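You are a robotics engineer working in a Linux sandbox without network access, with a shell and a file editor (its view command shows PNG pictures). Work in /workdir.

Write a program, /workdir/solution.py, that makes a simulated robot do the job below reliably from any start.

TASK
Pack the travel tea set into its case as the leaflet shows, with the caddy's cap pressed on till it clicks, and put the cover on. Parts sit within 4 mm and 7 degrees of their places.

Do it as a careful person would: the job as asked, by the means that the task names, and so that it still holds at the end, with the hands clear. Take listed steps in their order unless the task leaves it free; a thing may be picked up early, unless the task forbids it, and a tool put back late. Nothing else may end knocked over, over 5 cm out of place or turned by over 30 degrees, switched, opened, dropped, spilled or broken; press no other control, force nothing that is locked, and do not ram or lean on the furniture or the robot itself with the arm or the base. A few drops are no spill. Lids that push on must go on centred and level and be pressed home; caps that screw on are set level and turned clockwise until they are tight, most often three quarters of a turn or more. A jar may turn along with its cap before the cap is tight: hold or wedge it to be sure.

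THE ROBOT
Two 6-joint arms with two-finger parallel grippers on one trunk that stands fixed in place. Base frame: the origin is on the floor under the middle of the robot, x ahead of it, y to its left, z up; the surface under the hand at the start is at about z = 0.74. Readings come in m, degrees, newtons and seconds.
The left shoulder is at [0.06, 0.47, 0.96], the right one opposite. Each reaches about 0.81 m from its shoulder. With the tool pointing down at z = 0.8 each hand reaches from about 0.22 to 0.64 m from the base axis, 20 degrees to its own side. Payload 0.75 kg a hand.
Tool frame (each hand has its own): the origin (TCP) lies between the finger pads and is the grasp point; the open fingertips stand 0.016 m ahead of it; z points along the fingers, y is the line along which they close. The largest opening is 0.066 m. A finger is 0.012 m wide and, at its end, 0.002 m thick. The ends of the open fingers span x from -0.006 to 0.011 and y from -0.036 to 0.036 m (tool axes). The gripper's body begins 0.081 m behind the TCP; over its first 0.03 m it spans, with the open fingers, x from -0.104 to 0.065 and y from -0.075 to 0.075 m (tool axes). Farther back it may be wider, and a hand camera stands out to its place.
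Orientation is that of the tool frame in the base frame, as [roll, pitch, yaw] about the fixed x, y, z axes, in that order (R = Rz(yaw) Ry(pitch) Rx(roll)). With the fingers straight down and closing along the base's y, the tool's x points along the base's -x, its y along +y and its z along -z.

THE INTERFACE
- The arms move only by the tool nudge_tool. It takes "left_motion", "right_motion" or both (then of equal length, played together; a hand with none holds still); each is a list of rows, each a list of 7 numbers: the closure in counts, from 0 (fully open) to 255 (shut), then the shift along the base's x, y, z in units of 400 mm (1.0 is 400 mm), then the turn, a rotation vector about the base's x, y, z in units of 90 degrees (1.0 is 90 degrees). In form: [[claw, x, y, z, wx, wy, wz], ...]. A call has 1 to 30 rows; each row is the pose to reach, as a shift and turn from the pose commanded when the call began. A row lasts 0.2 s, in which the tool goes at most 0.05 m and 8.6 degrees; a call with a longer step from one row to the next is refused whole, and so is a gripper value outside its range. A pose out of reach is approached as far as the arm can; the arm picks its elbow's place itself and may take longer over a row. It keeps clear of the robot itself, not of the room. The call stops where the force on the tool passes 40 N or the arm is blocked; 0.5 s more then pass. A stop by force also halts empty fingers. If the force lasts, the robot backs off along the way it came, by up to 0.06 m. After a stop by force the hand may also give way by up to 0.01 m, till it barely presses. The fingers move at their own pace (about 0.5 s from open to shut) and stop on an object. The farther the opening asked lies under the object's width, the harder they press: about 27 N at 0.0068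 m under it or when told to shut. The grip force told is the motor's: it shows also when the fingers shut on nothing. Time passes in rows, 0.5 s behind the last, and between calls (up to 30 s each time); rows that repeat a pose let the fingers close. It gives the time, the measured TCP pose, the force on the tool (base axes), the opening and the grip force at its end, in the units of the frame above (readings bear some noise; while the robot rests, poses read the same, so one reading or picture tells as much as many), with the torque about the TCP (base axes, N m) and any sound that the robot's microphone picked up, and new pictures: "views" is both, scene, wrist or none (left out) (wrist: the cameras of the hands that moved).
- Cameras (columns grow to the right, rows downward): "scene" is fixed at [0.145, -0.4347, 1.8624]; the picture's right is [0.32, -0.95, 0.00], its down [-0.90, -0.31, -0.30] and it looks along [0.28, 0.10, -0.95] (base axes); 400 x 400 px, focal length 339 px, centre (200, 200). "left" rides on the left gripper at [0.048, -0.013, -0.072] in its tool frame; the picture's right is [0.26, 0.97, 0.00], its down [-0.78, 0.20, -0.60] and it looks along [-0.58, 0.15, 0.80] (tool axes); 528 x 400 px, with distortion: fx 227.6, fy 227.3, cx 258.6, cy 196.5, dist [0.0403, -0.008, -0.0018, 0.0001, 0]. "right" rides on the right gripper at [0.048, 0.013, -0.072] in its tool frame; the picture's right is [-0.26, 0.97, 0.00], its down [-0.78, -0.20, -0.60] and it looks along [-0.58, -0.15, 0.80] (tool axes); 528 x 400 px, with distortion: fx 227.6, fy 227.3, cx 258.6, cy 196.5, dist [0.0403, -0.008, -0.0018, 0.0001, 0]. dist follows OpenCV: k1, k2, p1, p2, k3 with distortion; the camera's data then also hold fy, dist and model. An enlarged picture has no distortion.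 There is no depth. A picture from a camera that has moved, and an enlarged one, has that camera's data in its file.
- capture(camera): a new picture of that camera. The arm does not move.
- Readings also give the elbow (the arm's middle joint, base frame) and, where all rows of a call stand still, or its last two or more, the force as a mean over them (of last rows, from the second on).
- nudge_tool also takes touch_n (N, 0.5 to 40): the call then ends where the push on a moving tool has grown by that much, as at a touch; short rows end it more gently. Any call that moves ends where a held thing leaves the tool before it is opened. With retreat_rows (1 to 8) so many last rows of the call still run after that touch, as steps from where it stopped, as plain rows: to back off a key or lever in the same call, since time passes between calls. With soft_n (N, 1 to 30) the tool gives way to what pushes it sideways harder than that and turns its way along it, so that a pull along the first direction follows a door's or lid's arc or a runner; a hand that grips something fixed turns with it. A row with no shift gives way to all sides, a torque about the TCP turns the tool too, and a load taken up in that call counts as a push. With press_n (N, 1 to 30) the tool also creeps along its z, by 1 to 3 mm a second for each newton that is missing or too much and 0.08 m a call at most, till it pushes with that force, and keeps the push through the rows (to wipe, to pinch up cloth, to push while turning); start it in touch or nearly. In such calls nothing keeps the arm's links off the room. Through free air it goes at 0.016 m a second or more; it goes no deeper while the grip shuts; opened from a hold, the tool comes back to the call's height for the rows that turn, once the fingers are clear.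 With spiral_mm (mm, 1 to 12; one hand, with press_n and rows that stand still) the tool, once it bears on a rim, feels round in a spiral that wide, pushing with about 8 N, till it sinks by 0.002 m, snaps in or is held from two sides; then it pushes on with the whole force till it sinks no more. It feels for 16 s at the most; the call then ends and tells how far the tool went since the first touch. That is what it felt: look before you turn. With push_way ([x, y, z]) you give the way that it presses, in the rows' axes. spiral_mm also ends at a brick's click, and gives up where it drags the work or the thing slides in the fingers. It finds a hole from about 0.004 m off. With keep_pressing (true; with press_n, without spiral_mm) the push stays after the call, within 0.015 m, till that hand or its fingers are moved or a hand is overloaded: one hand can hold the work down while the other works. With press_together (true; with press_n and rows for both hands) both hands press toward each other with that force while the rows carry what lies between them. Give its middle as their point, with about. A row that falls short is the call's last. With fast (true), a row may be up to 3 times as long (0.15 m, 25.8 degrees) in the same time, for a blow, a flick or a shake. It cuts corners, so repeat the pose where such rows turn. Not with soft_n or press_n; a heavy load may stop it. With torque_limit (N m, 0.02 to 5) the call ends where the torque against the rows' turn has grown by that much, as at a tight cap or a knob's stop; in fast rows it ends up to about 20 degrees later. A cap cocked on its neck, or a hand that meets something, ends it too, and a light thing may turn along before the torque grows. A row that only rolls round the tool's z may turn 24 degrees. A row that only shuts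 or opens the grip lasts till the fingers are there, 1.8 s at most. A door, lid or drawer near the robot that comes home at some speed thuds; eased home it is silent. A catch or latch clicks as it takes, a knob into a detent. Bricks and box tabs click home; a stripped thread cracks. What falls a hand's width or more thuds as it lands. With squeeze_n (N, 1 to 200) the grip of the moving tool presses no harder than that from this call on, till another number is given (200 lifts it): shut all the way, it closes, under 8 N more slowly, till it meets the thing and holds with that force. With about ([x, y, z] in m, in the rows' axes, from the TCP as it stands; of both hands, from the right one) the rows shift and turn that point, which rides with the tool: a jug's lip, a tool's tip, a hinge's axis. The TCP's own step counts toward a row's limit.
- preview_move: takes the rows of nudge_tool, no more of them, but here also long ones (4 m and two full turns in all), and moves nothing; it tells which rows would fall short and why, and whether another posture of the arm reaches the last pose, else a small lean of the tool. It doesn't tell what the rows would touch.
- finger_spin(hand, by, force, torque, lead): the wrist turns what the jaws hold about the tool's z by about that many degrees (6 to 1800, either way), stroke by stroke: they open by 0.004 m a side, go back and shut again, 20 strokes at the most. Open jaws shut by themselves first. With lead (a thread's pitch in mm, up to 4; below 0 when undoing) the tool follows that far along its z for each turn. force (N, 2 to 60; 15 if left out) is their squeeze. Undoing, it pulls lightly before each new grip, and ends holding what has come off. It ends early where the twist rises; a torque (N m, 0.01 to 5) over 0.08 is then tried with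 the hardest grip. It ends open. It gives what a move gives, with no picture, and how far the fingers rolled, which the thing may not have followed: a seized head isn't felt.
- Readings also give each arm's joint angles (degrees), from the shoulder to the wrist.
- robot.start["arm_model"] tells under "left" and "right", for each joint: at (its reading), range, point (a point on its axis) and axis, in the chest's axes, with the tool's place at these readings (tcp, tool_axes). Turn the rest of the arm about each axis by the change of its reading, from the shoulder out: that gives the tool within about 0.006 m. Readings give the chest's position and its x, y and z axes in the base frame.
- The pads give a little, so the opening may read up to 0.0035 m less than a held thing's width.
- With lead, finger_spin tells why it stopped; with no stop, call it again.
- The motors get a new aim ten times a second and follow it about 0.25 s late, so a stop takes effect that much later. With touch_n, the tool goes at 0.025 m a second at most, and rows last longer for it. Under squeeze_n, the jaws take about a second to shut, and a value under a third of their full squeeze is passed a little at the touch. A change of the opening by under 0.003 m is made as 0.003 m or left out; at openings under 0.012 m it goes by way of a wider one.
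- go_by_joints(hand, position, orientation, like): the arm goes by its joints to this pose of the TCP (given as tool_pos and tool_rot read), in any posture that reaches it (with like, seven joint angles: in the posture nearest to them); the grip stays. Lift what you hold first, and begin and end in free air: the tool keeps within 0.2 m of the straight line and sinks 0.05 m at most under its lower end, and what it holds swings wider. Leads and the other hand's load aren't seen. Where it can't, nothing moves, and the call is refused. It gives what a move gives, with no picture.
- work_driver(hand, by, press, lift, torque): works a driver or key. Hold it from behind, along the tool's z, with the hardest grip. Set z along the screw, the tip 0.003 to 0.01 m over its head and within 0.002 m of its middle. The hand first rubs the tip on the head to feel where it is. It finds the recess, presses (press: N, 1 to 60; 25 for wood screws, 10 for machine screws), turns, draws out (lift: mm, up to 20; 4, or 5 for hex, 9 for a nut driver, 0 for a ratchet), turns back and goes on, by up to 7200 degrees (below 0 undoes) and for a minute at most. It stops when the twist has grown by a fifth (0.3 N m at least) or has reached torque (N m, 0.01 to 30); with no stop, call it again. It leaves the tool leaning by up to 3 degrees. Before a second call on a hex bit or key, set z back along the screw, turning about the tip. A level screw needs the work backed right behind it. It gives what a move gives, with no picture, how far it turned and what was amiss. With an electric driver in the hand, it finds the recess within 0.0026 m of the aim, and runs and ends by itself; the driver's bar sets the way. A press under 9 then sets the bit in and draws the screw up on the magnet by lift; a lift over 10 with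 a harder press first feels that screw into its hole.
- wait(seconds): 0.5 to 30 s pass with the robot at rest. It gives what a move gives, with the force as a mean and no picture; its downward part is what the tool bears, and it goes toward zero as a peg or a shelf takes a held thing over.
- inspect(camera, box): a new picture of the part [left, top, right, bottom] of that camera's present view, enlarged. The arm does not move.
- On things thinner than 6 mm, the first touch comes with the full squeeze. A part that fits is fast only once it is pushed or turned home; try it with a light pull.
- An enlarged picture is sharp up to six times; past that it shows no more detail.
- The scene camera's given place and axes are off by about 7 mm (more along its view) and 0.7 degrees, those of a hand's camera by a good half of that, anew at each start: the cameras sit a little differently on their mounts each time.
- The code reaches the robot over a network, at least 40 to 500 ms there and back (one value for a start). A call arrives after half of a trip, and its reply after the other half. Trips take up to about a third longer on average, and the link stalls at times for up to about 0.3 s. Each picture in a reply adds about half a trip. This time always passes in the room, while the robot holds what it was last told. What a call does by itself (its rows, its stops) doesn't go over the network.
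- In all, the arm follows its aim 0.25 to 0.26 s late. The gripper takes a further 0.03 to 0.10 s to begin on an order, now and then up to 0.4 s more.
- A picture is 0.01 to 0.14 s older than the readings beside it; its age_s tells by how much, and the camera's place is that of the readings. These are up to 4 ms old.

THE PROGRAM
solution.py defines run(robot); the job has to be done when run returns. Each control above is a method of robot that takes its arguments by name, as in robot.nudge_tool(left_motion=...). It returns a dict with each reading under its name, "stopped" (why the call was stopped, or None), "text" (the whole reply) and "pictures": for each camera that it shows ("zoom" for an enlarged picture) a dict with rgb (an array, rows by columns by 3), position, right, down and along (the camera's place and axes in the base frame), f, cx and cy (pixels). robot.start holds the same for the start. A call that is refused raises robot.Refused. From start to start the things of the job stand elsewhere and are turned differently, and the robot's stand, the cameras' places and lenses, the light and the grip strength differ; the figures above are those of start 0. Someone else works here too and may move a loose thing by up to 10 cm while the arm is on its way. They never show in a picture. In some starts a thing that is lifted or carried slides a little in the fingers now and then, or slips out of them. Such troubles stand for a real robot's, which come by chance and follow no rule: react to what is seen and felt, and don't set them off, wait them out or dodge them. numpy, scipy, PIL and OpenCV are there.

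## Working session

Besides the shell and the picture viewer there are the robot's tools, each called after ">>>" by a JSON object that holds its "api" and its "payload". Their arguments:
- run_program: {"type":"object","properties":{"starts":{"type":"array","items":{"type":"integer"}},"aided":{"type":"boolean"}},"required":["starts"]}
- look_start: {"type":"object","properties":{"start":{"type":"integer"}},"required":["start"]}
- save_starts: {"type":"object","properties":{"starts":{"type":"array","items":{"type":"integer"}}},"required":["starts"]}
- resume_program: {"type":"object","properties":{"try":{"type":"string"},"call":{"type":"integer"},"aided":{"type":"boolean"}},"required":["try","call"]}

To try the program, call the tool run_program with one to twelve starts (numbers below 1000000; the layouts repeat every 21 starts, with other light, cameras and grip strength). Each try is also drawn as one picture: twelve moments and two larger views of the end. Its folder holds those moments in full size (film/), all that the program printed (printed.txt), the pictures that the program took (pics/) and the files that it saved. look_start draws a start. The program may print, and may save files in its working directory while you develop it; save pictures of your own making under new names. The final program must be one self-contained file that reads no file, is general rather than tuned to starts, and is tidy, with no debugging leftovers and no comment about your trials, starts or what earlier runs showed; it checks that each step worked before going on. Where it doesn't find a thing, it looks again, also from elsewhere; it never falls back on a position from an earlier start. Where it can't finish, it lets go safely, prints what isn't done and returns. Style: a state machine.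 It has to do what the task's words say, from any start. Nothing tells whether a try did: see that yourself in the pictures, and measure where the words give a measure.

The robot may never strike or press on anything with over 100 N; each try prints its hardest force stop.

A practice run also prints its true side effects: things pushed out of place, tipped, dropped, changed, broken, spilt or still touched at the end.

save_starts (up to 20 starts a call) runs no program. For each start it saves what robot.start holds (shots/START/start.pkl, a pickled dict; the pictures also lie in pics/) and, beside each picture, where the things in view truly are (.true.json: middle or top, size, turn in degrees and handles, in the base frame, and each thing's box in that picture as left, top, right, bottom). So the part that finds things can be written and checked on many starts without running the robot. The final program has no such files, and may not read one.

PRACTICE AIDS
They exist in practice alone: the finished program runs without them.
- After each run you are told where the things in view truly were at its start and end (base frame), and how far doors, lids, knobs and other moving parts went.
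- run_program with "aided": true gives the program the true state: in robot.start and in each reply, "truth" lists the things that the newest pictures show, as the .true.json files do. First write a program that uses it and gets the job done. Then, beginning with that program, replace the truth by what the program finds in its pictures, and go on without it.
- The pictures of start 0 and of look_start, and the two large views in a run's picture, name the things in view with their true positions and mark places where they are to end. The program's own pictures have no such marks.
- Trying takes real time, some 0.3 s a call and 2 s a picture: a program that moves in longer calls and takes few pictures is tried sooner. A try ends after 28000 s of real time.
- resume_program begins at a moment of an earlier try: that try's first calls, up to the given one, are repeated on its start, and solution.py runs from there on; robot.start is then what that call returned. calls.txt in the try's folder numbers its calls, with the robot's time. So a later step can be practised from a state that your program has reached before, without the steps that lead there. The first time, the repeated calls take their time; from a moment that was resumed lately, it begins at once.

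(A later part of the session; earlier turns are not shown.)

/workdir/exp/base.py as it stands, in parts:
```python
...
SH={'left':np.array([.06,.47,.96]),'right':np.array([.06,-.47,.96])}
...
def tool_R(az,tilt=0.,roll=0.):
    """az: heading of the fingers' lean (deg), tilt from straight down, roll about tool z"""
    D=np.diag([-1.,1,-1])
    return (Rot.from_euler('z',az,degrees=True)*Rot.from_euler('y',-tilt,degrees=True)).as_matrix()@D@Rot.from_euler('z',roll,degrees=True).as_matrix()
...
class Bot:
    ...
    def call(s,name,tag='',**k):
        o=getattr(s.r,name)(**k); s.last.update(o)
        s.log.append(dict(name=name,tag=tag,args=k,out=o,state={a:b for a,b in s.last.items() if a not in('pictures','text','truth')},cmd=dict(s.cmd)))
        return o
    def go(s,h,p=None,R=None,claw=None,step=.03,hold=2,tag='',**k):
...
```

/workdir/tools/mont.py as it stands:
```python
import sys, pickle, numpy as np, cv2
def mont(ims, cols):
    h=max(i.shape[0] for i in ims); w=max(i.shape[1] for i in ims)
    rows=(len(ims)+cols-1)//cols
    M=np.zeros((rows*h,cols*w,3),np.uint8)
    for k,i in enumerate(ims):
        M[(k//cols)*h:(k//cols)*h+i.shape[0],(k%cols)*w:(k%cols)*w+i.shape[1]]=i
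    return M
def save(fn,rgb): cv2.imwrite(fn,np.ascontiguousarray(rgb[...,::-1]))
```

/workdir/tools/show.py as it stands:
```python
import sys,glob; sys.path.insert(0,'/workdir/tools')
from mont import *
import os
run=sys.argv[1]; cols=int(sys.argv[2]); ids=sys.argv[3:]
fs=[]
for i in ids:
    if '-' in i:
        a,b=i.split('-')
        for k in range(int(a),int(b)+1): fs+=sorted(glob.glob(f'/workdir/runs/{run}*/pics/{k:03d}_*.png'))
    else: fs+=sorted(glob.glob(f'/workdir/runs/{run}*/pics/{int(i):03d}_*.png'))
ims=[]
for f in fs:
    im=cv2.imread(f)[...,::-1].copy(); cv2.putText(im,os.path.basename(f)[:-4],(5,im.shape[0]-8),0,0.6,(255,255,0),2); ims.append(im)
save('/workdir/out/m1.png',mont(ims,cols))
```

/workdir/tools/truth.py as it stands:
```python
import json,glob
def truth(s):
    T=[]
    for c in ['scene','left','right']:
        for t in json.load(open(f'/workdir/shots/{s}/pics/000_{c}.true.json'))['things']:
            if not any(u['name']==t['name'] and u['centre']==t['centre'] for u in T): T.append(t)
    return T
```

>>> {"api": "run_program", "payload": {"starts": [14,8], "aided": true}}

```text
start 14: the program ran to its end; ended at 20 s after 21 calls; force stops 0; side effects: none; picture: runs/007_start14/film.png
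truly, at the start (base frame, m): fitted tea case middle [0.462, -0.147, 0.753], turned -167.0 degrees; clay brewing pot middle [0.625, 0.172, 0.769], turned 120.0 degrees; sharing pitcher middle [0.597, 0.264, 0.778], turned -53.0 degrees; sealed travel caddy middle [0.579, 0.069, 0.779], turned -87.0 degrees; tasting cup middle [0.419, 0.062, 0.765], turned -87.0 degrees; tasting cup middle [0.411, 0.245, 0.765], turned -87.0 degrees; tasting cup middle [0.274, 0.046, 0.76], turned -88.0 degrees; tasting cup middle [0.425, 0.169, 0.765], turned -5.0 degrees; steel infuser middle [0.499, 0.065, 0.766], turned -87.0 degrees; clay pot lid middle [0.491, 0.249, 0.761], turned -87.0 degrees; bamboo tea scoop middle [0.333, 0.2, 0.755], turned -87.0 degrees; bamboo case cover middle [0.523, -0.518, 0.8], turned -162.0 degrees; travel caddy cap middle [0.495, 0.157, 0.756], turned -87.0 degrees; tea ware board middle [0.455, 0.155, 0.744], turned -87.0 degrees
truly, at the end (base frame, m): fitted tea case middle [0.462, -0.147, 0.753], turned -167.0 degrees; clay brewing pot middle [0.625, 0.172, 0.769], turned 120.0 degrees; sharing pitcher middle [0.597, 0.264, 0.778], turned -53.0 degrees; sealed travel caddy middle [0.579, 0.069, 0.779], turned -87.0 degrees; tasting cup middle [0.419, 0.062, 0.765], turned -87.0 degrees; tasting cup middle [0.411, 0.245, 0.765], turned -87.0 degrees; tasting cup middle [0.274, 0.046, 0.76], turned -88.0 degrees; tasting cup middle [0.425, 0.169, 0.765], turned -5.0 degrees; steel infuser middle [0.499, 0.065, 0.766], turned -87.0 degrees; clay pot lid middle [0.491, 0.249, 0.761], turned -87.0 degrees; bamboo tea scoop middle [0.333, 0.2, 0.755], turned -87.0 degrees; bamboo case cover middle [0.523, -0.518, 0.8], turned -162.0 degrees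; travel caddy cap middle [0.495, 0.157, 0.756], turned -87.0 degrees; checked towel middle [0.394, 0.5, 0.762], its own corners [[0.302, 0.599, 0.771], [0.302, 0.393, 0.774], [0.489, 0.406, 0.746], [0.5, 0.617, 0.746]], 36% lying open; bamboo washing basket middle [0.5, 0.5, 0.777], turned -90.0 degrees; red t-shirt middle [0.599, 0.507, 0.783], its own corners (two of the hem, then the upper outer ends) [[0.518, 0.519, 0.747], [0.607, 0.534, 0.746], [0.618, 0.407, 0.746], [0.545, 0.583, 0.747]], the middle of its top edge [0.687, 0.447, 0.747], 16% lying open
 left cmd [0.36 0.47 1.  ] err mm [-2.6  0.3  6.6] deg [-1.1 -0.2  0.2] F [1.7, -1.3, 4.3] w 0.0661 0.0 None
 left cmd [0.2721 0.6821 1.    ] err mm [-2.8 -4.5  2.2] deg [-1.4 -0.1 -0.6] F [-5.2, -6.3, -3.8] w 0.0661 0.2 None
 right cmd [ 0.36 -0.47  1.  ] err mm [-1.1 -0.7  3.5] deg [ 1.   0.4 -0.2] F [7.1, 0.0, 3.1] w 0.0661 0.0 None
 right cmd [ 0.2721 -0.6821  1.    ] err mm [-2.8  3.2  2.5] deg [ 1.1 -0.4  0.2] F [-5.0, 5.9, -3.9] w 0.0661 0.0 None

start 8: the program ran to its end; ended at 22 s after 21 calls; force stops 0; side effects: none; picture: runs/007_start8/film.png
truly, at the start (base frame, m): fitted tea case middle [0.504, -0.164, 0.753], turned -90.0 degrees; clay brewing pot middle [0.58, 0.17, 0.771], turned -90.0 degrees; sharing pitcher middle [0.676, 0.252, 0.77], turned 112.0 degrees; sealed travel caddy middle [0.664, 0.147, 0.771], turned -158.0 degrees; tasting cup middle [0.472, 0.076, 0.765], turned -153.0 degrees; tasting cup middle [0.42, 0.262, 0.765], turned -90.0 degrees; tasting cup middle [0.316, 0.102, 0.765], turned -65.0 degrees; tasting cup middle [0.4, 0.193, 0.765], turned -91.0 degrees; steel infuser middle [0.55, 0.078, 0.766], turned -20.0 degrees; clay pot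 lid middle [0.533, 0.266, 0.761], turned -39.0 degrees; bamboo tea scoop middle [0.34, 0.22, 0.755], turned -90.0 degrees; bamboo case cover middle [0.537, -0.52, 0.8], turned -160.0 degrees; travel caddy cap middle [0.464, 0.157, 0.756], turned 94.0 degrees; tea ware board middle [0.46, 0.17, 0.744], turned -90.0 degrees; checked towel middle [0.394, 0.5, 0.762], its own corners [[0.302, 0.599, 0.771], [0.302, 0.393, 0.774], [0.489, 0.406, 0.746], [0.5, 0.617, 0.746]], 36% lying open; bamboo washing basket middle [0.5, 0.5, 0.777], turned -90.0 degrees
truly, at the end (base frame, m): fitted tea case middle [0.504, -0.164, 0.753], turned -90.0 degrees; clay brewing pot middle [0.58, 0.17, 0.771], turned -90.0 degrees; sharing pitcher middle [0.676, 0.252, 0.77], turned 112.0 degrees; sealed travel caddy middle [0.664, 0.147, 0.771], turned -158.0 degrees; tasting cup middle [0.472, 0.076, 0.765], turned -153.0 degrees; tasting cup middle [0.42, 0.262, 0.765], turned -90.0 degrees; tasting cup middle [0.316, 0.102, 0.765], turned -65.0 degrees; tasting cup middle [0.4, 0.193, 0.765], turned -91.0 degrees; steel infuser middle [0.55, 0.078, 0.766], turned -20.0 degrees; clay pot lid middle [0.533, 0.266, 0.761], turned -39.0 degrees; bamboo tea scoop middle [0.34, 0.22, 0.755], turned -90.0 degrees; bamboo case cover middle [0.537, -0.52, 0.8], turned -160.0 degrees; travel caddy cap middle [0.464, 0.157, 0.756], turned 94.0 degrees; checked towel middle [0.394, 0.5, 0.762], its own corners [[0.302, 0.599, 0.771], [0.302, 0.393, 0.774], [0.489, 0.406, 0.746], [0.5, 0.617, 0.746]], 36% lying open; bamboo washing basket middle [0.5, 0.5, 0.777], turned -90.0 degrees; red t-shirt middle [0.599, 0.507, 0.783], its own corners (two of the hem, then the upper outer ends) [[0.518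, 0.519, 0.747], [0.607, 0.534, 0.746], [0.618, 0.407, 0.746], [0.545, 0.583, 0.747]], the middle of its top edge [0.687, 0.447, 0.747], 16% lying open
 left cmd [0.36 0.47 1.  ] err mm [ 0.8 -0.5  1.6] deg [-0.4  0.3  0.2] F [8.7, -1.7, 3.6] w 0.066 0.0 None
 left cmd [0.2721 0.6821 1.    ] err mm [-3.4 -2.6  0. ] deg [-0.6 -0.2 -0.1] F [-4.5, -4.2, -1.7] w 0.066 0.0 None
 right cmd [ 0.36 -0.47  1.  ] err mm [0.3 0.7 5.6] deg [0.8 0.4 0.1] F [9.4, 1.0, 2.9] w 0.066 0.1 None
 right cmd [ 0.2721 -0.6821  1.    ] err mm [-1.6  4.4  4.3] deg [ 1.3 -0.5  0.3] F [-3.9, 6.7, -4.2] w 0.066 0.1 None
```

```bash
cd /workdir; ls runs/007_start8/pics/*.png | xargs -n1 basename | tr '\n' ' '; python3 tools/show.py 007_start8 4 2-30; 
```

```text
000_left.png 000_right.png 000_scene.png 005_scene.png 006_zoom.png 007_zoom.png 008_zoom.png 009_zoom.png 010_zoom.png 011_zoom.png 012_zoom.png 013_zoom.png 014_zoom.png 015_zoom.png 017_zoom.png 018_zoom.png 019_zoom.png 020_zoom.png 021_zoom.png 022_zoom.png 023_zoom.png 
```

View /workdir/out/m1.png

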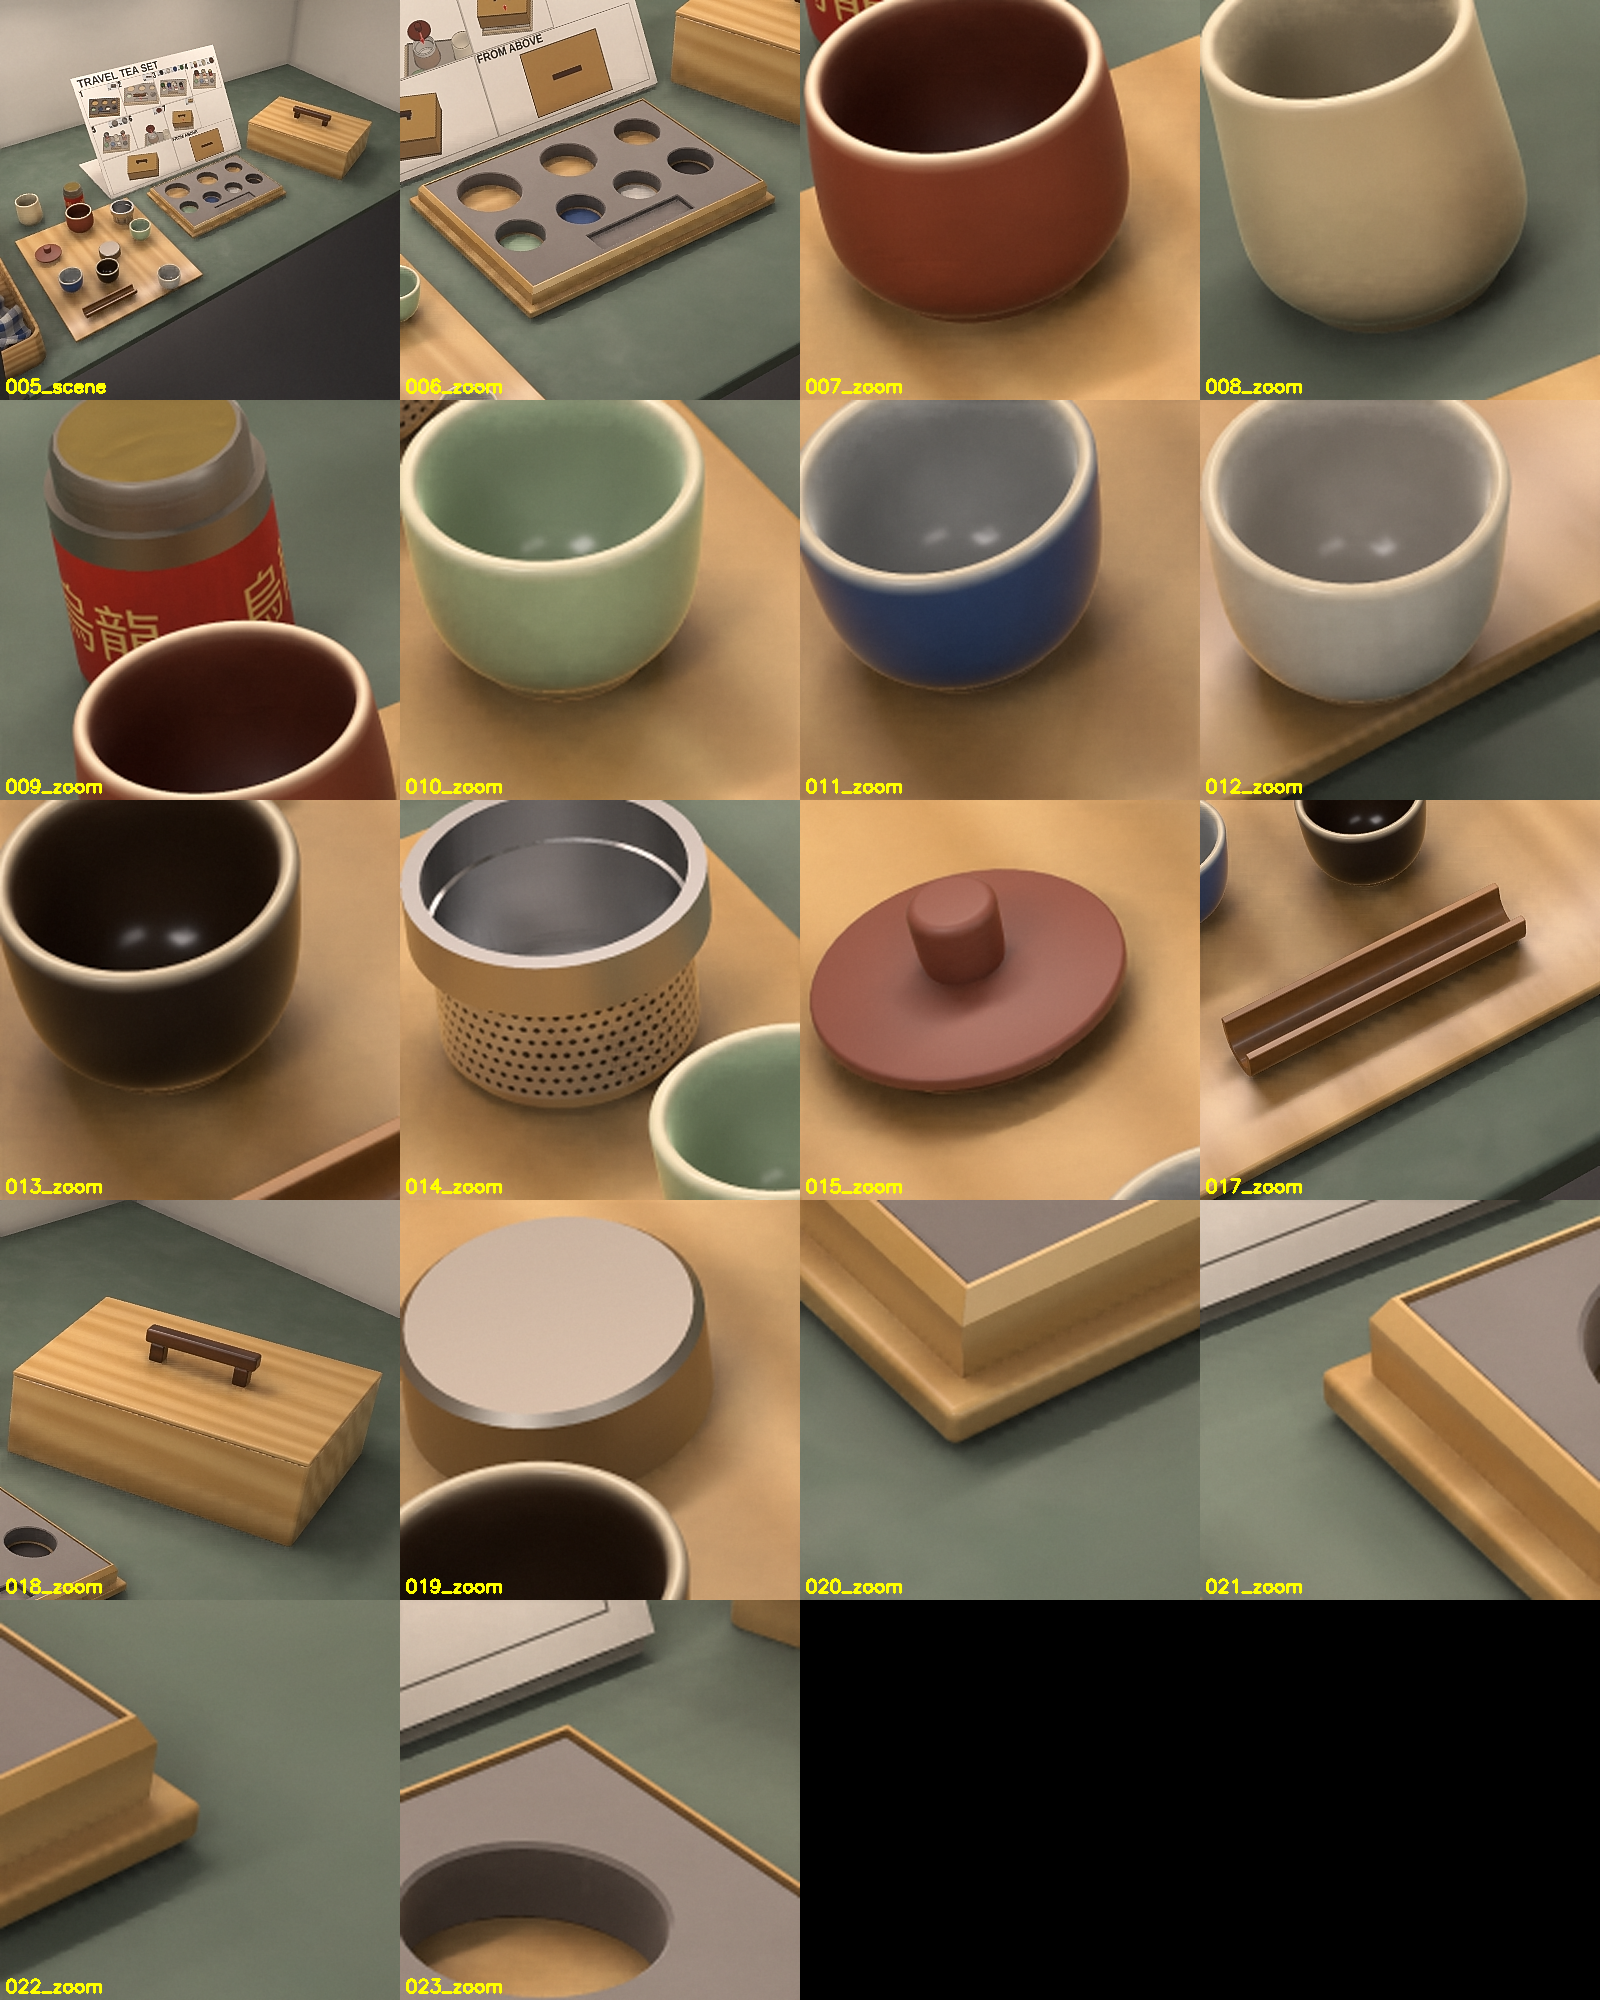

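```bash
cd /workdir; cat > tools/geo0.py <<'E'
import sys,pickle,glob; sys.path.insert(0,'/workdir/tools')
from mont import *
import numpy as np, cv2
def loadlog(run): return pickle.load(open(glob.glob(f'/workdir/runs/{run}*/log.pkl')[0],'rb'))
def project(pic,P):
    d=np.asarray(P)-pic['position']; z=d@pic['along']; x=d@pic['right']/z; y=d@pic['down']/z
    if 'dist' in pic:
        k1,k2,p1,p2,k3=pic['dist']; r=x*x+y*y; g=1+r*(k1+r*(k2+r*k3))
        x,y=x*g+2*p1*x*y+p2*(r+2*x*x),y*g+p1*(r+2*y*y)+2*p2*x*y
    return np.stack([pic['cx']+pic['f']*x,pic['cy']+pic.get('fy',pic['f'])*y],-1)
E
python3 - <<'E'
import sys; sys.path.insert(0,'/workdir/tools')
from geo0 import *
ims=[]
for run in ['007_start8','007_start14']:
    L=loadlog(run)
    t=[t for t in L[3]['out']['truth'] if 'fitted' in t['name']][0]
    pic=[l for l in L if l['tag']=='fitted tea case'][0]['out']['pictures']['zoom']
    a=np.radians(t['yaw']); X=np.array([np.cos(a),np.sin(a),0]); Y=np.array([-np.sin(a),np.cos(a),0])
    u,v=np.meshgrid(np.arange(-400,400)*.0004,-np.arange(-300,300)*.0004)
    P=np.array([*t['centre'][:2],.766])+u[...,None]*X+v[...,None]*Y
    m=project(pic,P).astype(np.float32)-.5
    im=cv2.remap(pic['rgb'],m[...,0],m[...,1],cv2.INTER_CUBIC)
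    for k in range(0,800,50): cv2.line(im,(k,0),(k,8),(255,255,0))
    ims.append(im)
save('out/m1.png',mont(ims,2))
E
```

```text
(no output)
```

View /workdir/out/m1.png

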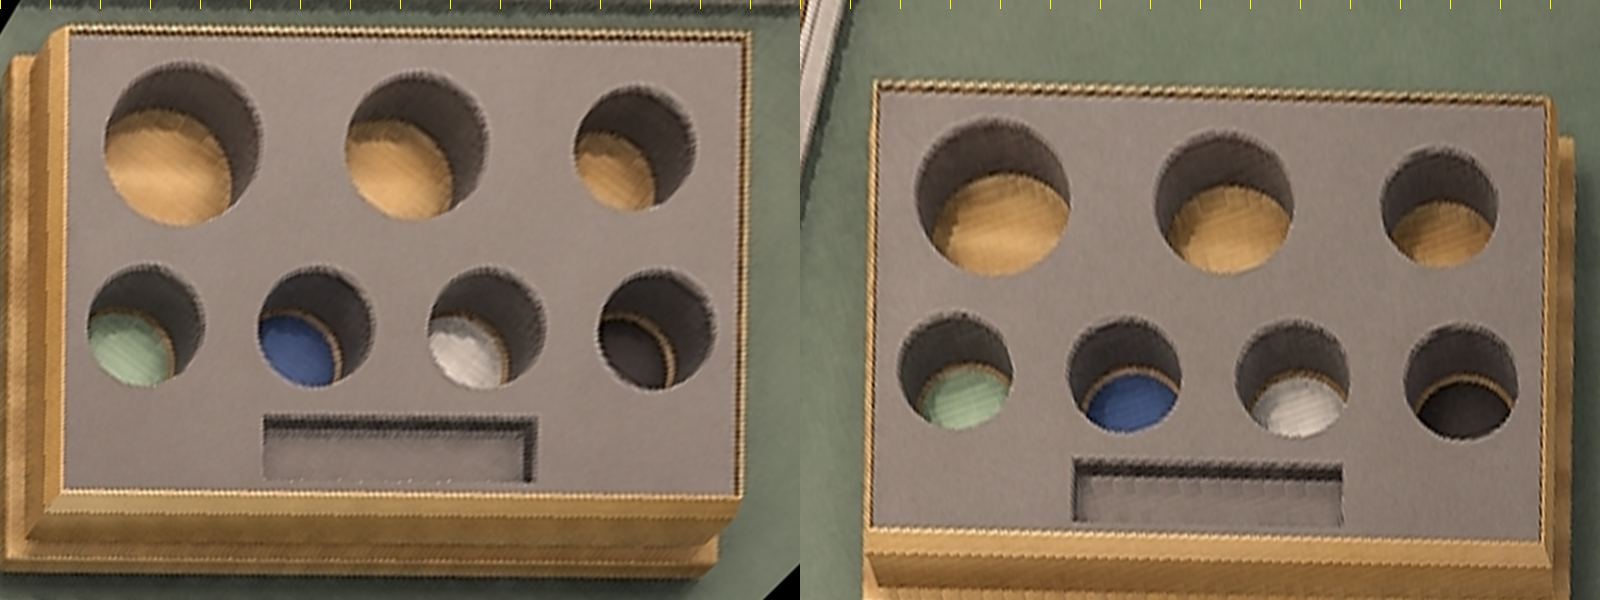

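```bash
cd /workdir; cat >> exp/base.py <<'E'
def polar(h,az,r,z): return SH[h]*[1,1,0]+[r*np.cos(np.radians(az)),r*np.sin(np.radians(az)),z]
def reach_ok(h,p,R): return np.linalg.norm(np.array(p)-.1997*R[:,2]-SH[h])<.595
E
cat exp/base.py - > solution.py <<'E'
import io,contextlib
def run(robot):
    b=Bot(robot); rng=np.random.default_rng(1)
    t=[t for t in robot.start['truth'] if 'fitted' in t['name']][0]; C=np.array(t['centre'])
    with contextlib.redirect_stdout(io.StringIO()):
        b.go('left',polar('left',0,.3,1.0),tool_R(0))
        b.go('right',C+[-.08,-.03,.2],tool_R(20))
        n=0
        while n<30:
            tilt=rng.uniform(-25,35); az=rng.uniform(0,60); R=tool_R(az,tilt,rng.choice([0,0,1])*rng.uniform(-70,70))
            look=R@np.array([-.4,-.1,.9]); tgt=C+rng.uniform(-.05,.05,3)*[1,1,0]
            cam=tgt-look*rng.uniform(.16,.3); p=cam-R@np.array([.048,.013,-.072])
            if p[2]<.83 or p[0]>.54 or p[0]<.25 or p[1]<-.33 or not reach_ok('right',p,R): continue
            b.go('right',p,R,views='wrist',tag='cal'); n+=1
        R=tool_R(35); p=C+[-.05,-.02,.1]
        b.go('right',p,R,views='wrist',tag='step')
        for ax in range(3):
            for d in [2,4,6,8,10,12,10,8,6,4,2,0,-2,-4,-6,-4,-2,0]:
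                e=np.zeros(3); e[ax]=d/1e3
                b.go('right',p+e,R,tag='step',**({'views':'wrist'} if d in(12,6,-6,0) else {}))
        b.call('wait',seconds=3,tag='wait'); b.call('wait',seconds=10,tag='wait')
        b.go('right',polar('right',0,.3,1.0),tool_R(0))
        b.go('left',[.35,.1,1.0],tool_R(-40))
        n=0
        while n<20:
            tilt=rng.uniform(0,45); az=rng.uniform(-75,-35); R=tool_R(az,tilt,rng.choice([0,0,1])*rng.uniform(-30,30))
            look=R@np.array([-.4,.1,.9]); tgt=C+rng.uniform(-.05,.05,3)*[1,1,0]+[0,.05,0]
            cam=tgt-look*rng.uniform(.2,.4); p=cam-R@np.array([.048,-.013,-.072])
            if p[2]<.88 or p[0]>.54 or p[0]<.25 or not reach_ok('left',p,R): continue
            b.go('left',p,R,views='wrist',tag='cal'); n+=1
    b.save()
E
```

```text
(no output)
```

>>> {"api": "run_program", "payload": {"starts": [8,6,18], "aided": true}}

```text
start 8: the program ran to its end; ended at 236 s after 111 calls; force stops 0; side effects: none; picture: runs/008_start8/film.png
truly, at the start (base frame, m): fitted tea case middle [0.504, -0.164, 0.753], turned -90.0 degrees; clay brewing pot middle [0.58, 0.17, 0.771], turned -90.0 degrees; sharing pitcher middle [0.676, 0.252, 0.77], turned 112.0 degrees; sealed travel caddy middle [0.664, 0.147, 0.771], turned -158.0 degrees; tasting cup middle [0.472, 0.076, 0.765], turned -153.0 degrees; tasting cup middle [0.42, 0.262, 0.765], turned -90.0 degrees; tasting cup middle [0.316, 0.102, 0.765], turned -65.0 degrees; tasting cup middle [0.4, 0.193, 0.765], turned -91.0 degrees; steel infuser middle [0.55, 0.078, 0.766], turned -20.0 degrees; clay pot lid middle [0.533, 0.266, 0.761], turned -39.0 degrees; bamboo tea scoop middle [0.34, 0.22, 0.755], turned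 -90.0 degrees; bamboo case cover middle [0.537, -0.52, 0.8], turned -160.0 degrees; travel caddy cap middle [0.464, 0.157, 0.756], turned 94.0 degrees; tea ware board middle [0.46, 0.17, 0.744], turned -90.0 degrees; checked towel middle [0.394, 0.5, 0.762], its own corners [[0.302, 0.599, 0.771], [0.302, 0.393, 0.774], [0.489, 0.406, 0.746], [0.5, 0.617, 0.746]], 36% lying open; bamboo washing basket middle [0.5, 0.5, 0.777], turned -90.0 degrees
truly, at the end (base frame, m): fitted tea case middle [0.504, -0.164, 0.753], turned -90.0 degrees; clay brewing pot middle [0.58, 0.17, 0.771], turned -90.0 degrees; sealed travel caddy middle [0.664, 0.147, 0.771], turned -158.0 degrees; tasting cup middle [0.472, 0.076, 0.765], turned -153.0 degrees; tasting cup middle [0.42, 0.262, 0.765], turned -90.0 degrees; tasting cup middle [0.316, 0.102, 0.765], turned -65.0 degrees; tasting cup middle [0.4, 0.193, 0.765], turned -91.0 degrees; steel infuser middle [0.55, 0.078, 0.766], turned -20.0 degrees; clay pot lid middle [0.533, 0.266, 0.761], turned -39.0 degrees; bamboo tea scoop middle [0.34, 0.22, 0.755], turned -90.0 degrees; bamboo case cover middle [0.537, -0.52, 0.8], turned -160.0 degrees; travel caddy cap middle [0.464, 0.157, 0.756], turned 94.0 degrees; tea ware board middle [0.46, 0.17, 0.744], turned -90.0 degrees; travel tea set leaflet middle [0.734, -0.148, 0.873], turned -90.0 degrees

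start 6: the program ran to its end; ended at 240 s after 111 calls; force stops 0; side effects: none; picture: runs/008_start6/film.png
truly, at the start (base frame, m): fitted tea case middle [0.505, -0.137, 0.753], turned -93.0 degrees; clay brewing pot middle [0.674, 0.12, 0.763], turned -159.0 degrees; sharing pitcher middle [0.61, 0.303, 0.778], turned -147.0 degrees; sealed travel caddy middle [0.673, 0.217, 0.771], turned -109.0 degrees; tasting cup middle [0.442, 0.071, 0.765], turned 151.0 degrees; tasting cup middle [0.42, 0.262, 0.765], turned -90.0 degrees; tasting cup middle [0.349, 0.126, 0.765], turned -79.0 degrees; tasting cup middle [0.42, 0.17, 0.765], turned -90.0 degrees; steel infuser middle [0.536, 0.069, 0.766], turned -122.0 degrees; clay pot lid middle [0.5, 0.262, 0.761], turned -90.0 degrees; bamboo tea scoop middle [0.309, 0.243, 0.755], turned 54.0 degrees; bamboo case cover middle [0.443, -0.489, 0.8], turned -16.0 degrees; travel caddy cap middle [0.488, 0.183, 0.756], turned -67.0 degrees; tea ware board middle [0.46, 0.17, 0.744], turned -90.0 degrees; checked towel middle [0.394, 0.5, 0.762], its own corners [[0.302, 0.599, 0.771], [0.302, 0.393, 0.774], [0.489, 0.406, 0.746], [0.5, 0.617, 0.746]], 36% lying open; bamboo washing basket middle [0.5, 0.5, 0.777], turned -90.0 degrees
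truly, at the end (base frame, m): fitted tea case middle [0.505, -0.137, 0.753], turned -93.0 degrees; clay brewing pot middle [0.674, 0.12, 0.763], turned -159.0 degrees; sharing pitcher middle [0.61, 0.303, 0.778], turned -147.0 degrees; sealed travel caddy middle [0.673, 0.217, 0.771], turned -109.0 degrees; tasting cup middle [0.442, 0.071, 0.765], turned 151.0 degrees; tasting cup middle [0.349, 0.126, 0.765], turned -79.0 degrees; steel infuser middle [0.536, 0.069, 0.766], turned -122.0 degrees; clay pot lid middle [0.5, 0.262, 0.761], turned -90.0 degrees; bamboo tea scoop middle [0.309, 0.243, 0.755], turned 54.0 degrees; bamboo case cover middle [0.443, -0.489, 0.8], turned -16.0 degrees; travel caddy cap middle [0.488, 0.183, 0.756], turned -67.0 degrees; tea ware board middle [0.46, 0.17, 0.744], turned -90.0 degrees; travel tea set leaflet middle [0.742, -0.155, 0.873], turned -89.0 degrees

start 18: the program ran to its end; ended at 197 s after 111 calls; force stops 0; side effects: none; picture: runs/008_start18/film.png
truly, at the start (base frame, m): fitted tea case middle [0.49, -0.145, 0.753], turned -90.0 degrees; clay brewing pot middle [0.58, 0.17, 0.771], turned -90.0 degrees; sharing pitcher middle [0.635, 0.265, 0.775], turned -158.0 degrees; sealed travel caddy middle [0.672, 0.162, 0.771], turned 58.0 degrees; tasting cup middle [0.324, -0.004, 0.757], turned 51.0 degrees; tasting cup middle [0.42, 0.262, 0.765], turned -90.0 degrees; tasting cup middle [0.387, 0.076, 0.765], turned 16.0 degrees; tasting cup middle [0.397, 0.174, 0.765], turned 107.0 degrees; steel infuser middle [0.492, 0.092, 0.766], turned 120.0 degrees; clay pot lid middle [0.497, 0.245, 0.761], turned 28.0 degrees; bamboo tea scoop middle [0.303, 0.199, 0.755],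 turned 42.0 degrees; bamboo case cover middle [0.456, -0.489, 0.8], turned -47.0 degrees; travel caddy cap middle [0.5, 0.17, 0.756], turned -90.0 degrees; tea ware board middle [0.46, 0.17, 0.744], turned -90.0 degrees; bamboo washing basket middle [0.5, 0.5, 0.777], turned -90.0 degrees; checked towel middle [0.394, 0.5, 0.762], its own corners [[0.302, 0.599, 0.771], [0.302, 0.393, 0.774], [0.489, 0.406, 0.746], [0.5, 0.617, 0.746]], 36% lying open
truly, at the end (base frame, m): fitted tea case middle [0.49, -0.145, 0.753], turned -90.0 degrees; clay brewing pot middle [0.58, 0.17, 0.771], turned -90.0 degrees; sharing pitcher middle [0.635, 0.265, 0.775], turned -158.0 degrees; sealed travel caddy middle [0.672, 0.162, 0.771], turned 58.0 degrees; tasting cup middle [0.324, -0.004, 0.757], turned 51.0 degrees; tasting cup middle [0.387, 0.076, 0.765], turned 16.0 degrees; steel infuser middle [0.492, 0.092, 0.766], turned 120.0 degrees; clay pot lid middle [0.497, 0.245, 0.761], turned 28.0 degrees; bamboo tea scoop middle [0.303, 0.199, 0.755], turned 42.0 degrees; bamboo case cover middle [0.456, -0.489, 0.8], turned -47.0 degrees; travel caddy cap middle [0.5, 0.17, 0.756], turned -90.0 degrees; tea ware board middle [0.46, 0.17, 0.744], turned -90.0 degrees; travel tea set leaflet middle [0.797, -0.145, 0.873], turned -82.0 degrees
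```

```bash
cd /workdir
cat > tools/vis0.py <<'E'
import numpy as np, cv2
from scipy.spatial.transform import Rotation as Rot
def rv(w): return Rot.from_rotvec(w).as_matrix()
def T_(R=None,p=(0,0,0)):
    T=np.eye(4); T[:3,:3]=np.eye(3) if R is None else R; T[:3,3]=p; return T
def xf(T,P): return np.asarray(P)@T[:3,:3].T+T[:3,3]
inv=np.linalg.inv
class View:
    def __init__(s,pic):
        s.rgb=pic['rgb']; s.f=np.array([pic['f'],pic.get('fy',pic['f'])]); s.c=np.array([pic['cx'],pic['cy']])-.5
        s.k=pic.get('dist'); R=np.stack([pic['right'],pic['down'],pic['along']],1); u,_,v=np.linalg.svd(R)
        s.T=T_(u@v,pic['position'])
        s.L=np.log(cv2.GaussianBlur(s.rgb.astype(np.float32),(0,0),.7)+12)
        s.bad=np.zeros(s.rgb.shape[:2],np.uint8)
    def px(s,P):
        z=np.maximum(P[...,2],1e-3); x=P[...,0]/z; y=P[...,1]/z
        if s.k is not None:
            k1,k2,p1,p2,k3=s.k; r=np.minimum(x*x+y*y,3.); g=1+r*(k1+r*(k2+r*k3))
            x,y=x*g+2*p1*x*y+p2*(r+2*x*x),y*g+p1*(r+2*y*y)+2*p2*x*y
        return np.stack([x,y],-1)*s.f+s.c
    def sample(s,img,uv,border=0):
        uv=np.clip(uv,-50,2000).astype(np.float32)
        return cv2.remap(img,uv[...,0],uv[...,1],cv2.INTER_LINEAR,borderValue=border)
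def circle(c,r,n):
    a=np.arange(n)*2*np.pi/n; e=np.stack([np.cos(a),np.sin(a),0*a],1)
    return np.array(c)+r*e, np.stack([-np.sin(a),np.cos(a),0*a],1)
def line(a,b,n):
    a=np.array(a,float);b=np.array(b,float); t=(np.arange(n)+.5)/n
    return a+t[:,None]*(b-a), np.tile((b-a)/np.linalg.norm(b-a),(n,1))
def rect(c,hx,hy,step):
    q=[np.array(c)+[i*hx,j*hy,0] for i,j in((-1,-1),(1,-1),(1,1),(-1,1))]
    return cat([line(q[i],q[(i+1)%4],int(2*(hx,hy)[i%2]/step)) for i in range(4)])
def cat(l): return tuple(np.concatenate(x) for x in zip(*l))
def search(v,Pc,Tc,rng):
    uv=v.px(Pc); t=v.px(Pc+Tc*1e-4)-uv; t/=np.linalg.norm(t,axis=1,keepdims=True)+1e-12; n=np.stack([t[:,1],-t[:,0]],1)
    o=np.arange(-rng-1.5,rng+1.51,.5)
    q=uv[:,None]+o[None,:,None]*n[:,None]
    pr=sum(v.sample(v.L,q+k*t[:,None]) for k in(-1,0,1))/3
    g=np.linalg.norm(pr[:,4:]-pr[:,:-4],axis=2); o=o[2:-2]
    H,W=v.bad.shape
    ok=(q[...,0].min(1)>1)&(q[...,0].max(1)<W-2)&(q[...,1].min(1)>1)&(q[...,1].max(1)<H-2)&(v.sample(v.bad,q).max(1)==0)&(Pc[:,2]>.02)
    pk=(g[:,1:-1]>=g[:,2:])&(g[:,1:-1]>g[:,:-2])
    sc=np.where(pk,np.minimum(g[:,1:-1],.5)*np.exp(-.5*(o[1:-1]/rng)**2),0); i=sc.argmax(1)+1; r=np.arange(len(i))
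    a,b,c=g[r,i-1],g[r,i],g[r,i+1]; d=o[i]+.5*np.clip(.5*(a-c)/np.minimum(a-2*b+c,-1e-6),-.5,.5)
    return uv+d[:,None]*n,n,ok&(sc.max(1)>.05)
def fit(v,model,T,ranges=(10,6,4,3,2,2)):
    P,Tn=model
    for rng in ranges:
        e,n,ok=search(v,xf(T,P),Tn@T[:3,:3].T,rng)
        for it in range(4):
            f=lambda x:((v.px(xf(T@T_(rv(x[3:]),x[:3]),P))-e)*n).sum(1)
            r=f(np.zeros(6)); J=np.stack([(f(np.eye(6)[k]*1e-5)-r)/1e-5 for k in range(6)],1)
            w=ok/(1+(r/(.3*rng))**2)**2
            x=-np.linalg.solve(J.T@(J*w[:,None])+np.diag([1e4]*3+[4e2]*3),J.T@(w*r)); T=T@T_(rv(x[3:]),x[:3])
    return T,e,n,ok,r
def fingers(v):
    m=(cv2.GaussianBlur(v.rgb,(0,0),1).max(2)<75).astype(np.uint8); m=cv2.morphologyEx(m,cv2.MORPH_OPEN,np.ones((5,5)))
    n,l=cv2.connectedComponents(m); keep=set(l[-3,:])|set(l[200:,2])|set(l[200:,-3]); keep.discard(0)
    return cv2.dilate(np.isin(l,list(keep)).astype(np.uint8)*255,np.ones((5,5)))
def case_model(g):
    z=g['z']; l=[circle((x,g['yc'],z),g['rc'],32) for x in np.array([-1.5,-.5,.5,1.5])*g['dc']+g['xc']]
    l+=[circle((g['x%d'%i],g['yb'],z),g['r%d'%i],36) for i in range(3)]
    l+=[rect((0,g['ys'],z),g['sx'],g['sy'],.006),rect((0,0,g['zl']),g['lx'],g['ly'],.006)]
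    return cat(l)
G0=dict(z=.026,yc=-.026,rc=.0235,dc=.068,xc=0.,x0=-.09,x1=.004,x2=.092,yb=.047,r0=.032,r1=.029,r2=.0245,ys=-.074,sx=.055,sy=.013,zl=.027,lx=.1345,ly=.0895)
def init_case(v,T,model):
    """rotate the camera for the best edge overlap"""
    gx=cv2.Sobel(v.L,-1,1,0);gy=cv2.Sobel(v.L,-1,0,1); g=np.minimum(np.sqrt((gx**2+gy**2).sum(2)),.8); g[v.bad>0]=.3
    g=cv2.GaussianBlur(g,(0,0),1.5)-cv2.GaussianBlur(g,(0,0),6); P=xf(T,model[0][:260]); best=(-9,None)
    A=np.radians(np.stack(np.meshgrid(np.arange(-8,8.1,.6),np.arange(-8,8.1,.6),np.arange(-6,6.1,2)),-1).reshape(-1,3)); Rs=rv(A)
    sc=v.sample(g,v.px(np.einsum('kij,nj->kni',Rs,P))).sum(1)
    return T_(Rs[sc.argmax()])@T
def draw(v,pts,im=None,col=(255,0,255),S=2):
    if im is None: im=cv2.resize(v.rgb,None,fx=S,fy=S,interpolation=cv2.INTER_CUBIC)
    for u in pts:
        if np.all(np.abs(u)<3000): cv2.circle(im,tuple(int(x) for x in np.round((u+.5)*S-.5)),1,col,-1)
    return im
E
cat > tools/cal1.py <<'E'
import sys; sys.path.insert(0,'/workdir/tools')
from geo0 import *; from vis0 import *
out=[];ims=[]
M=case_model(G0)
for run in ['008_start8','008_start6','008_start18']:
    for l in loadlog(run):
        for h,pic in l['out'].get('pictures',{}).items():
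            t=[t for t in l['out']['truth'] if 'fitted' in t['name']]
            if not t: continue
            t=t[0]; W=T_(rv([0,0,np.radians(t['yaw'])]),[*t['centre'][:2],.74])
            v=View(pic); v.bad=fingers(v)
            T=init_case(v,inv(v.T)@W,M); T,e,n,ok,r=fit(v,M,T)
            good=(ok&(abs(r)<1)).sum()
            D=W@inv(T); 
            out.append(dict(run=run,h=h,tag=l['tag'],T=T,W=W,Tr=v.T,e=e,n=n,ok=ok,r=r,good=good,frac=good/max(1,ok.sum()),state=l['state'],cmd=l['cmd'],pic=pic))
            if len(out)%25==0: ims.append(draw(v,v.px(xf(T,M[0])),S=1.5))
pickle.dump(out,open('/workdir/out/cal1.pkl','wb'))
print([(o['good'],int(o['frac']*100)) for o in out[::3]].__repr__().replace('np.int64',''))
save('/workdir/out/m1.png',mont(ims[:4],2))
E
python3 tools/cal1.py
```

```text
[((266), 76), ((242), 73), ((162), 78), ((222), 77), ((230), 78), ((176), 81), ((201), 71), ((143), 76), ((206), 75), ((135), 73), ((209), 76), ((209), 78), ((203), 76), ((207), 72), ((203), 75), ((211), 76), ((207), 76), ((221), 73), ((307), 82), ((143), 77), ((251), 72), ((256), 86), ((284), 72), ((252), 75), ((225), 67), ((151), 72), ((198), 77), ((246), 80), ((181), 63), ((263), 74), ((182), 85), ((192), 84), ((188), 78), ((204), 71), ((222), 83), ((203), 72), ((211), 76), ((212), 75), ((205), 71), ((207), 73), ((242), 73), ((262), 85), ((157), 65), ((210), 70), ((223), 81), ((235), 77), ((246), 81), ((228), 69), ((117), 72), ((198), 74), ((195), 74), ((164), 80), ((186), 74), ((150), 82), ((187), 80), ((126), 63), ((192), 72), ((209), 76), ((194), 73), ((219), 78), ((186), 73), ((206), 75), ((187), 71), ((267), 78), ((270), 88), ((216), 78), ((233), 73), ((279), 81), ((219), 73)]
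```

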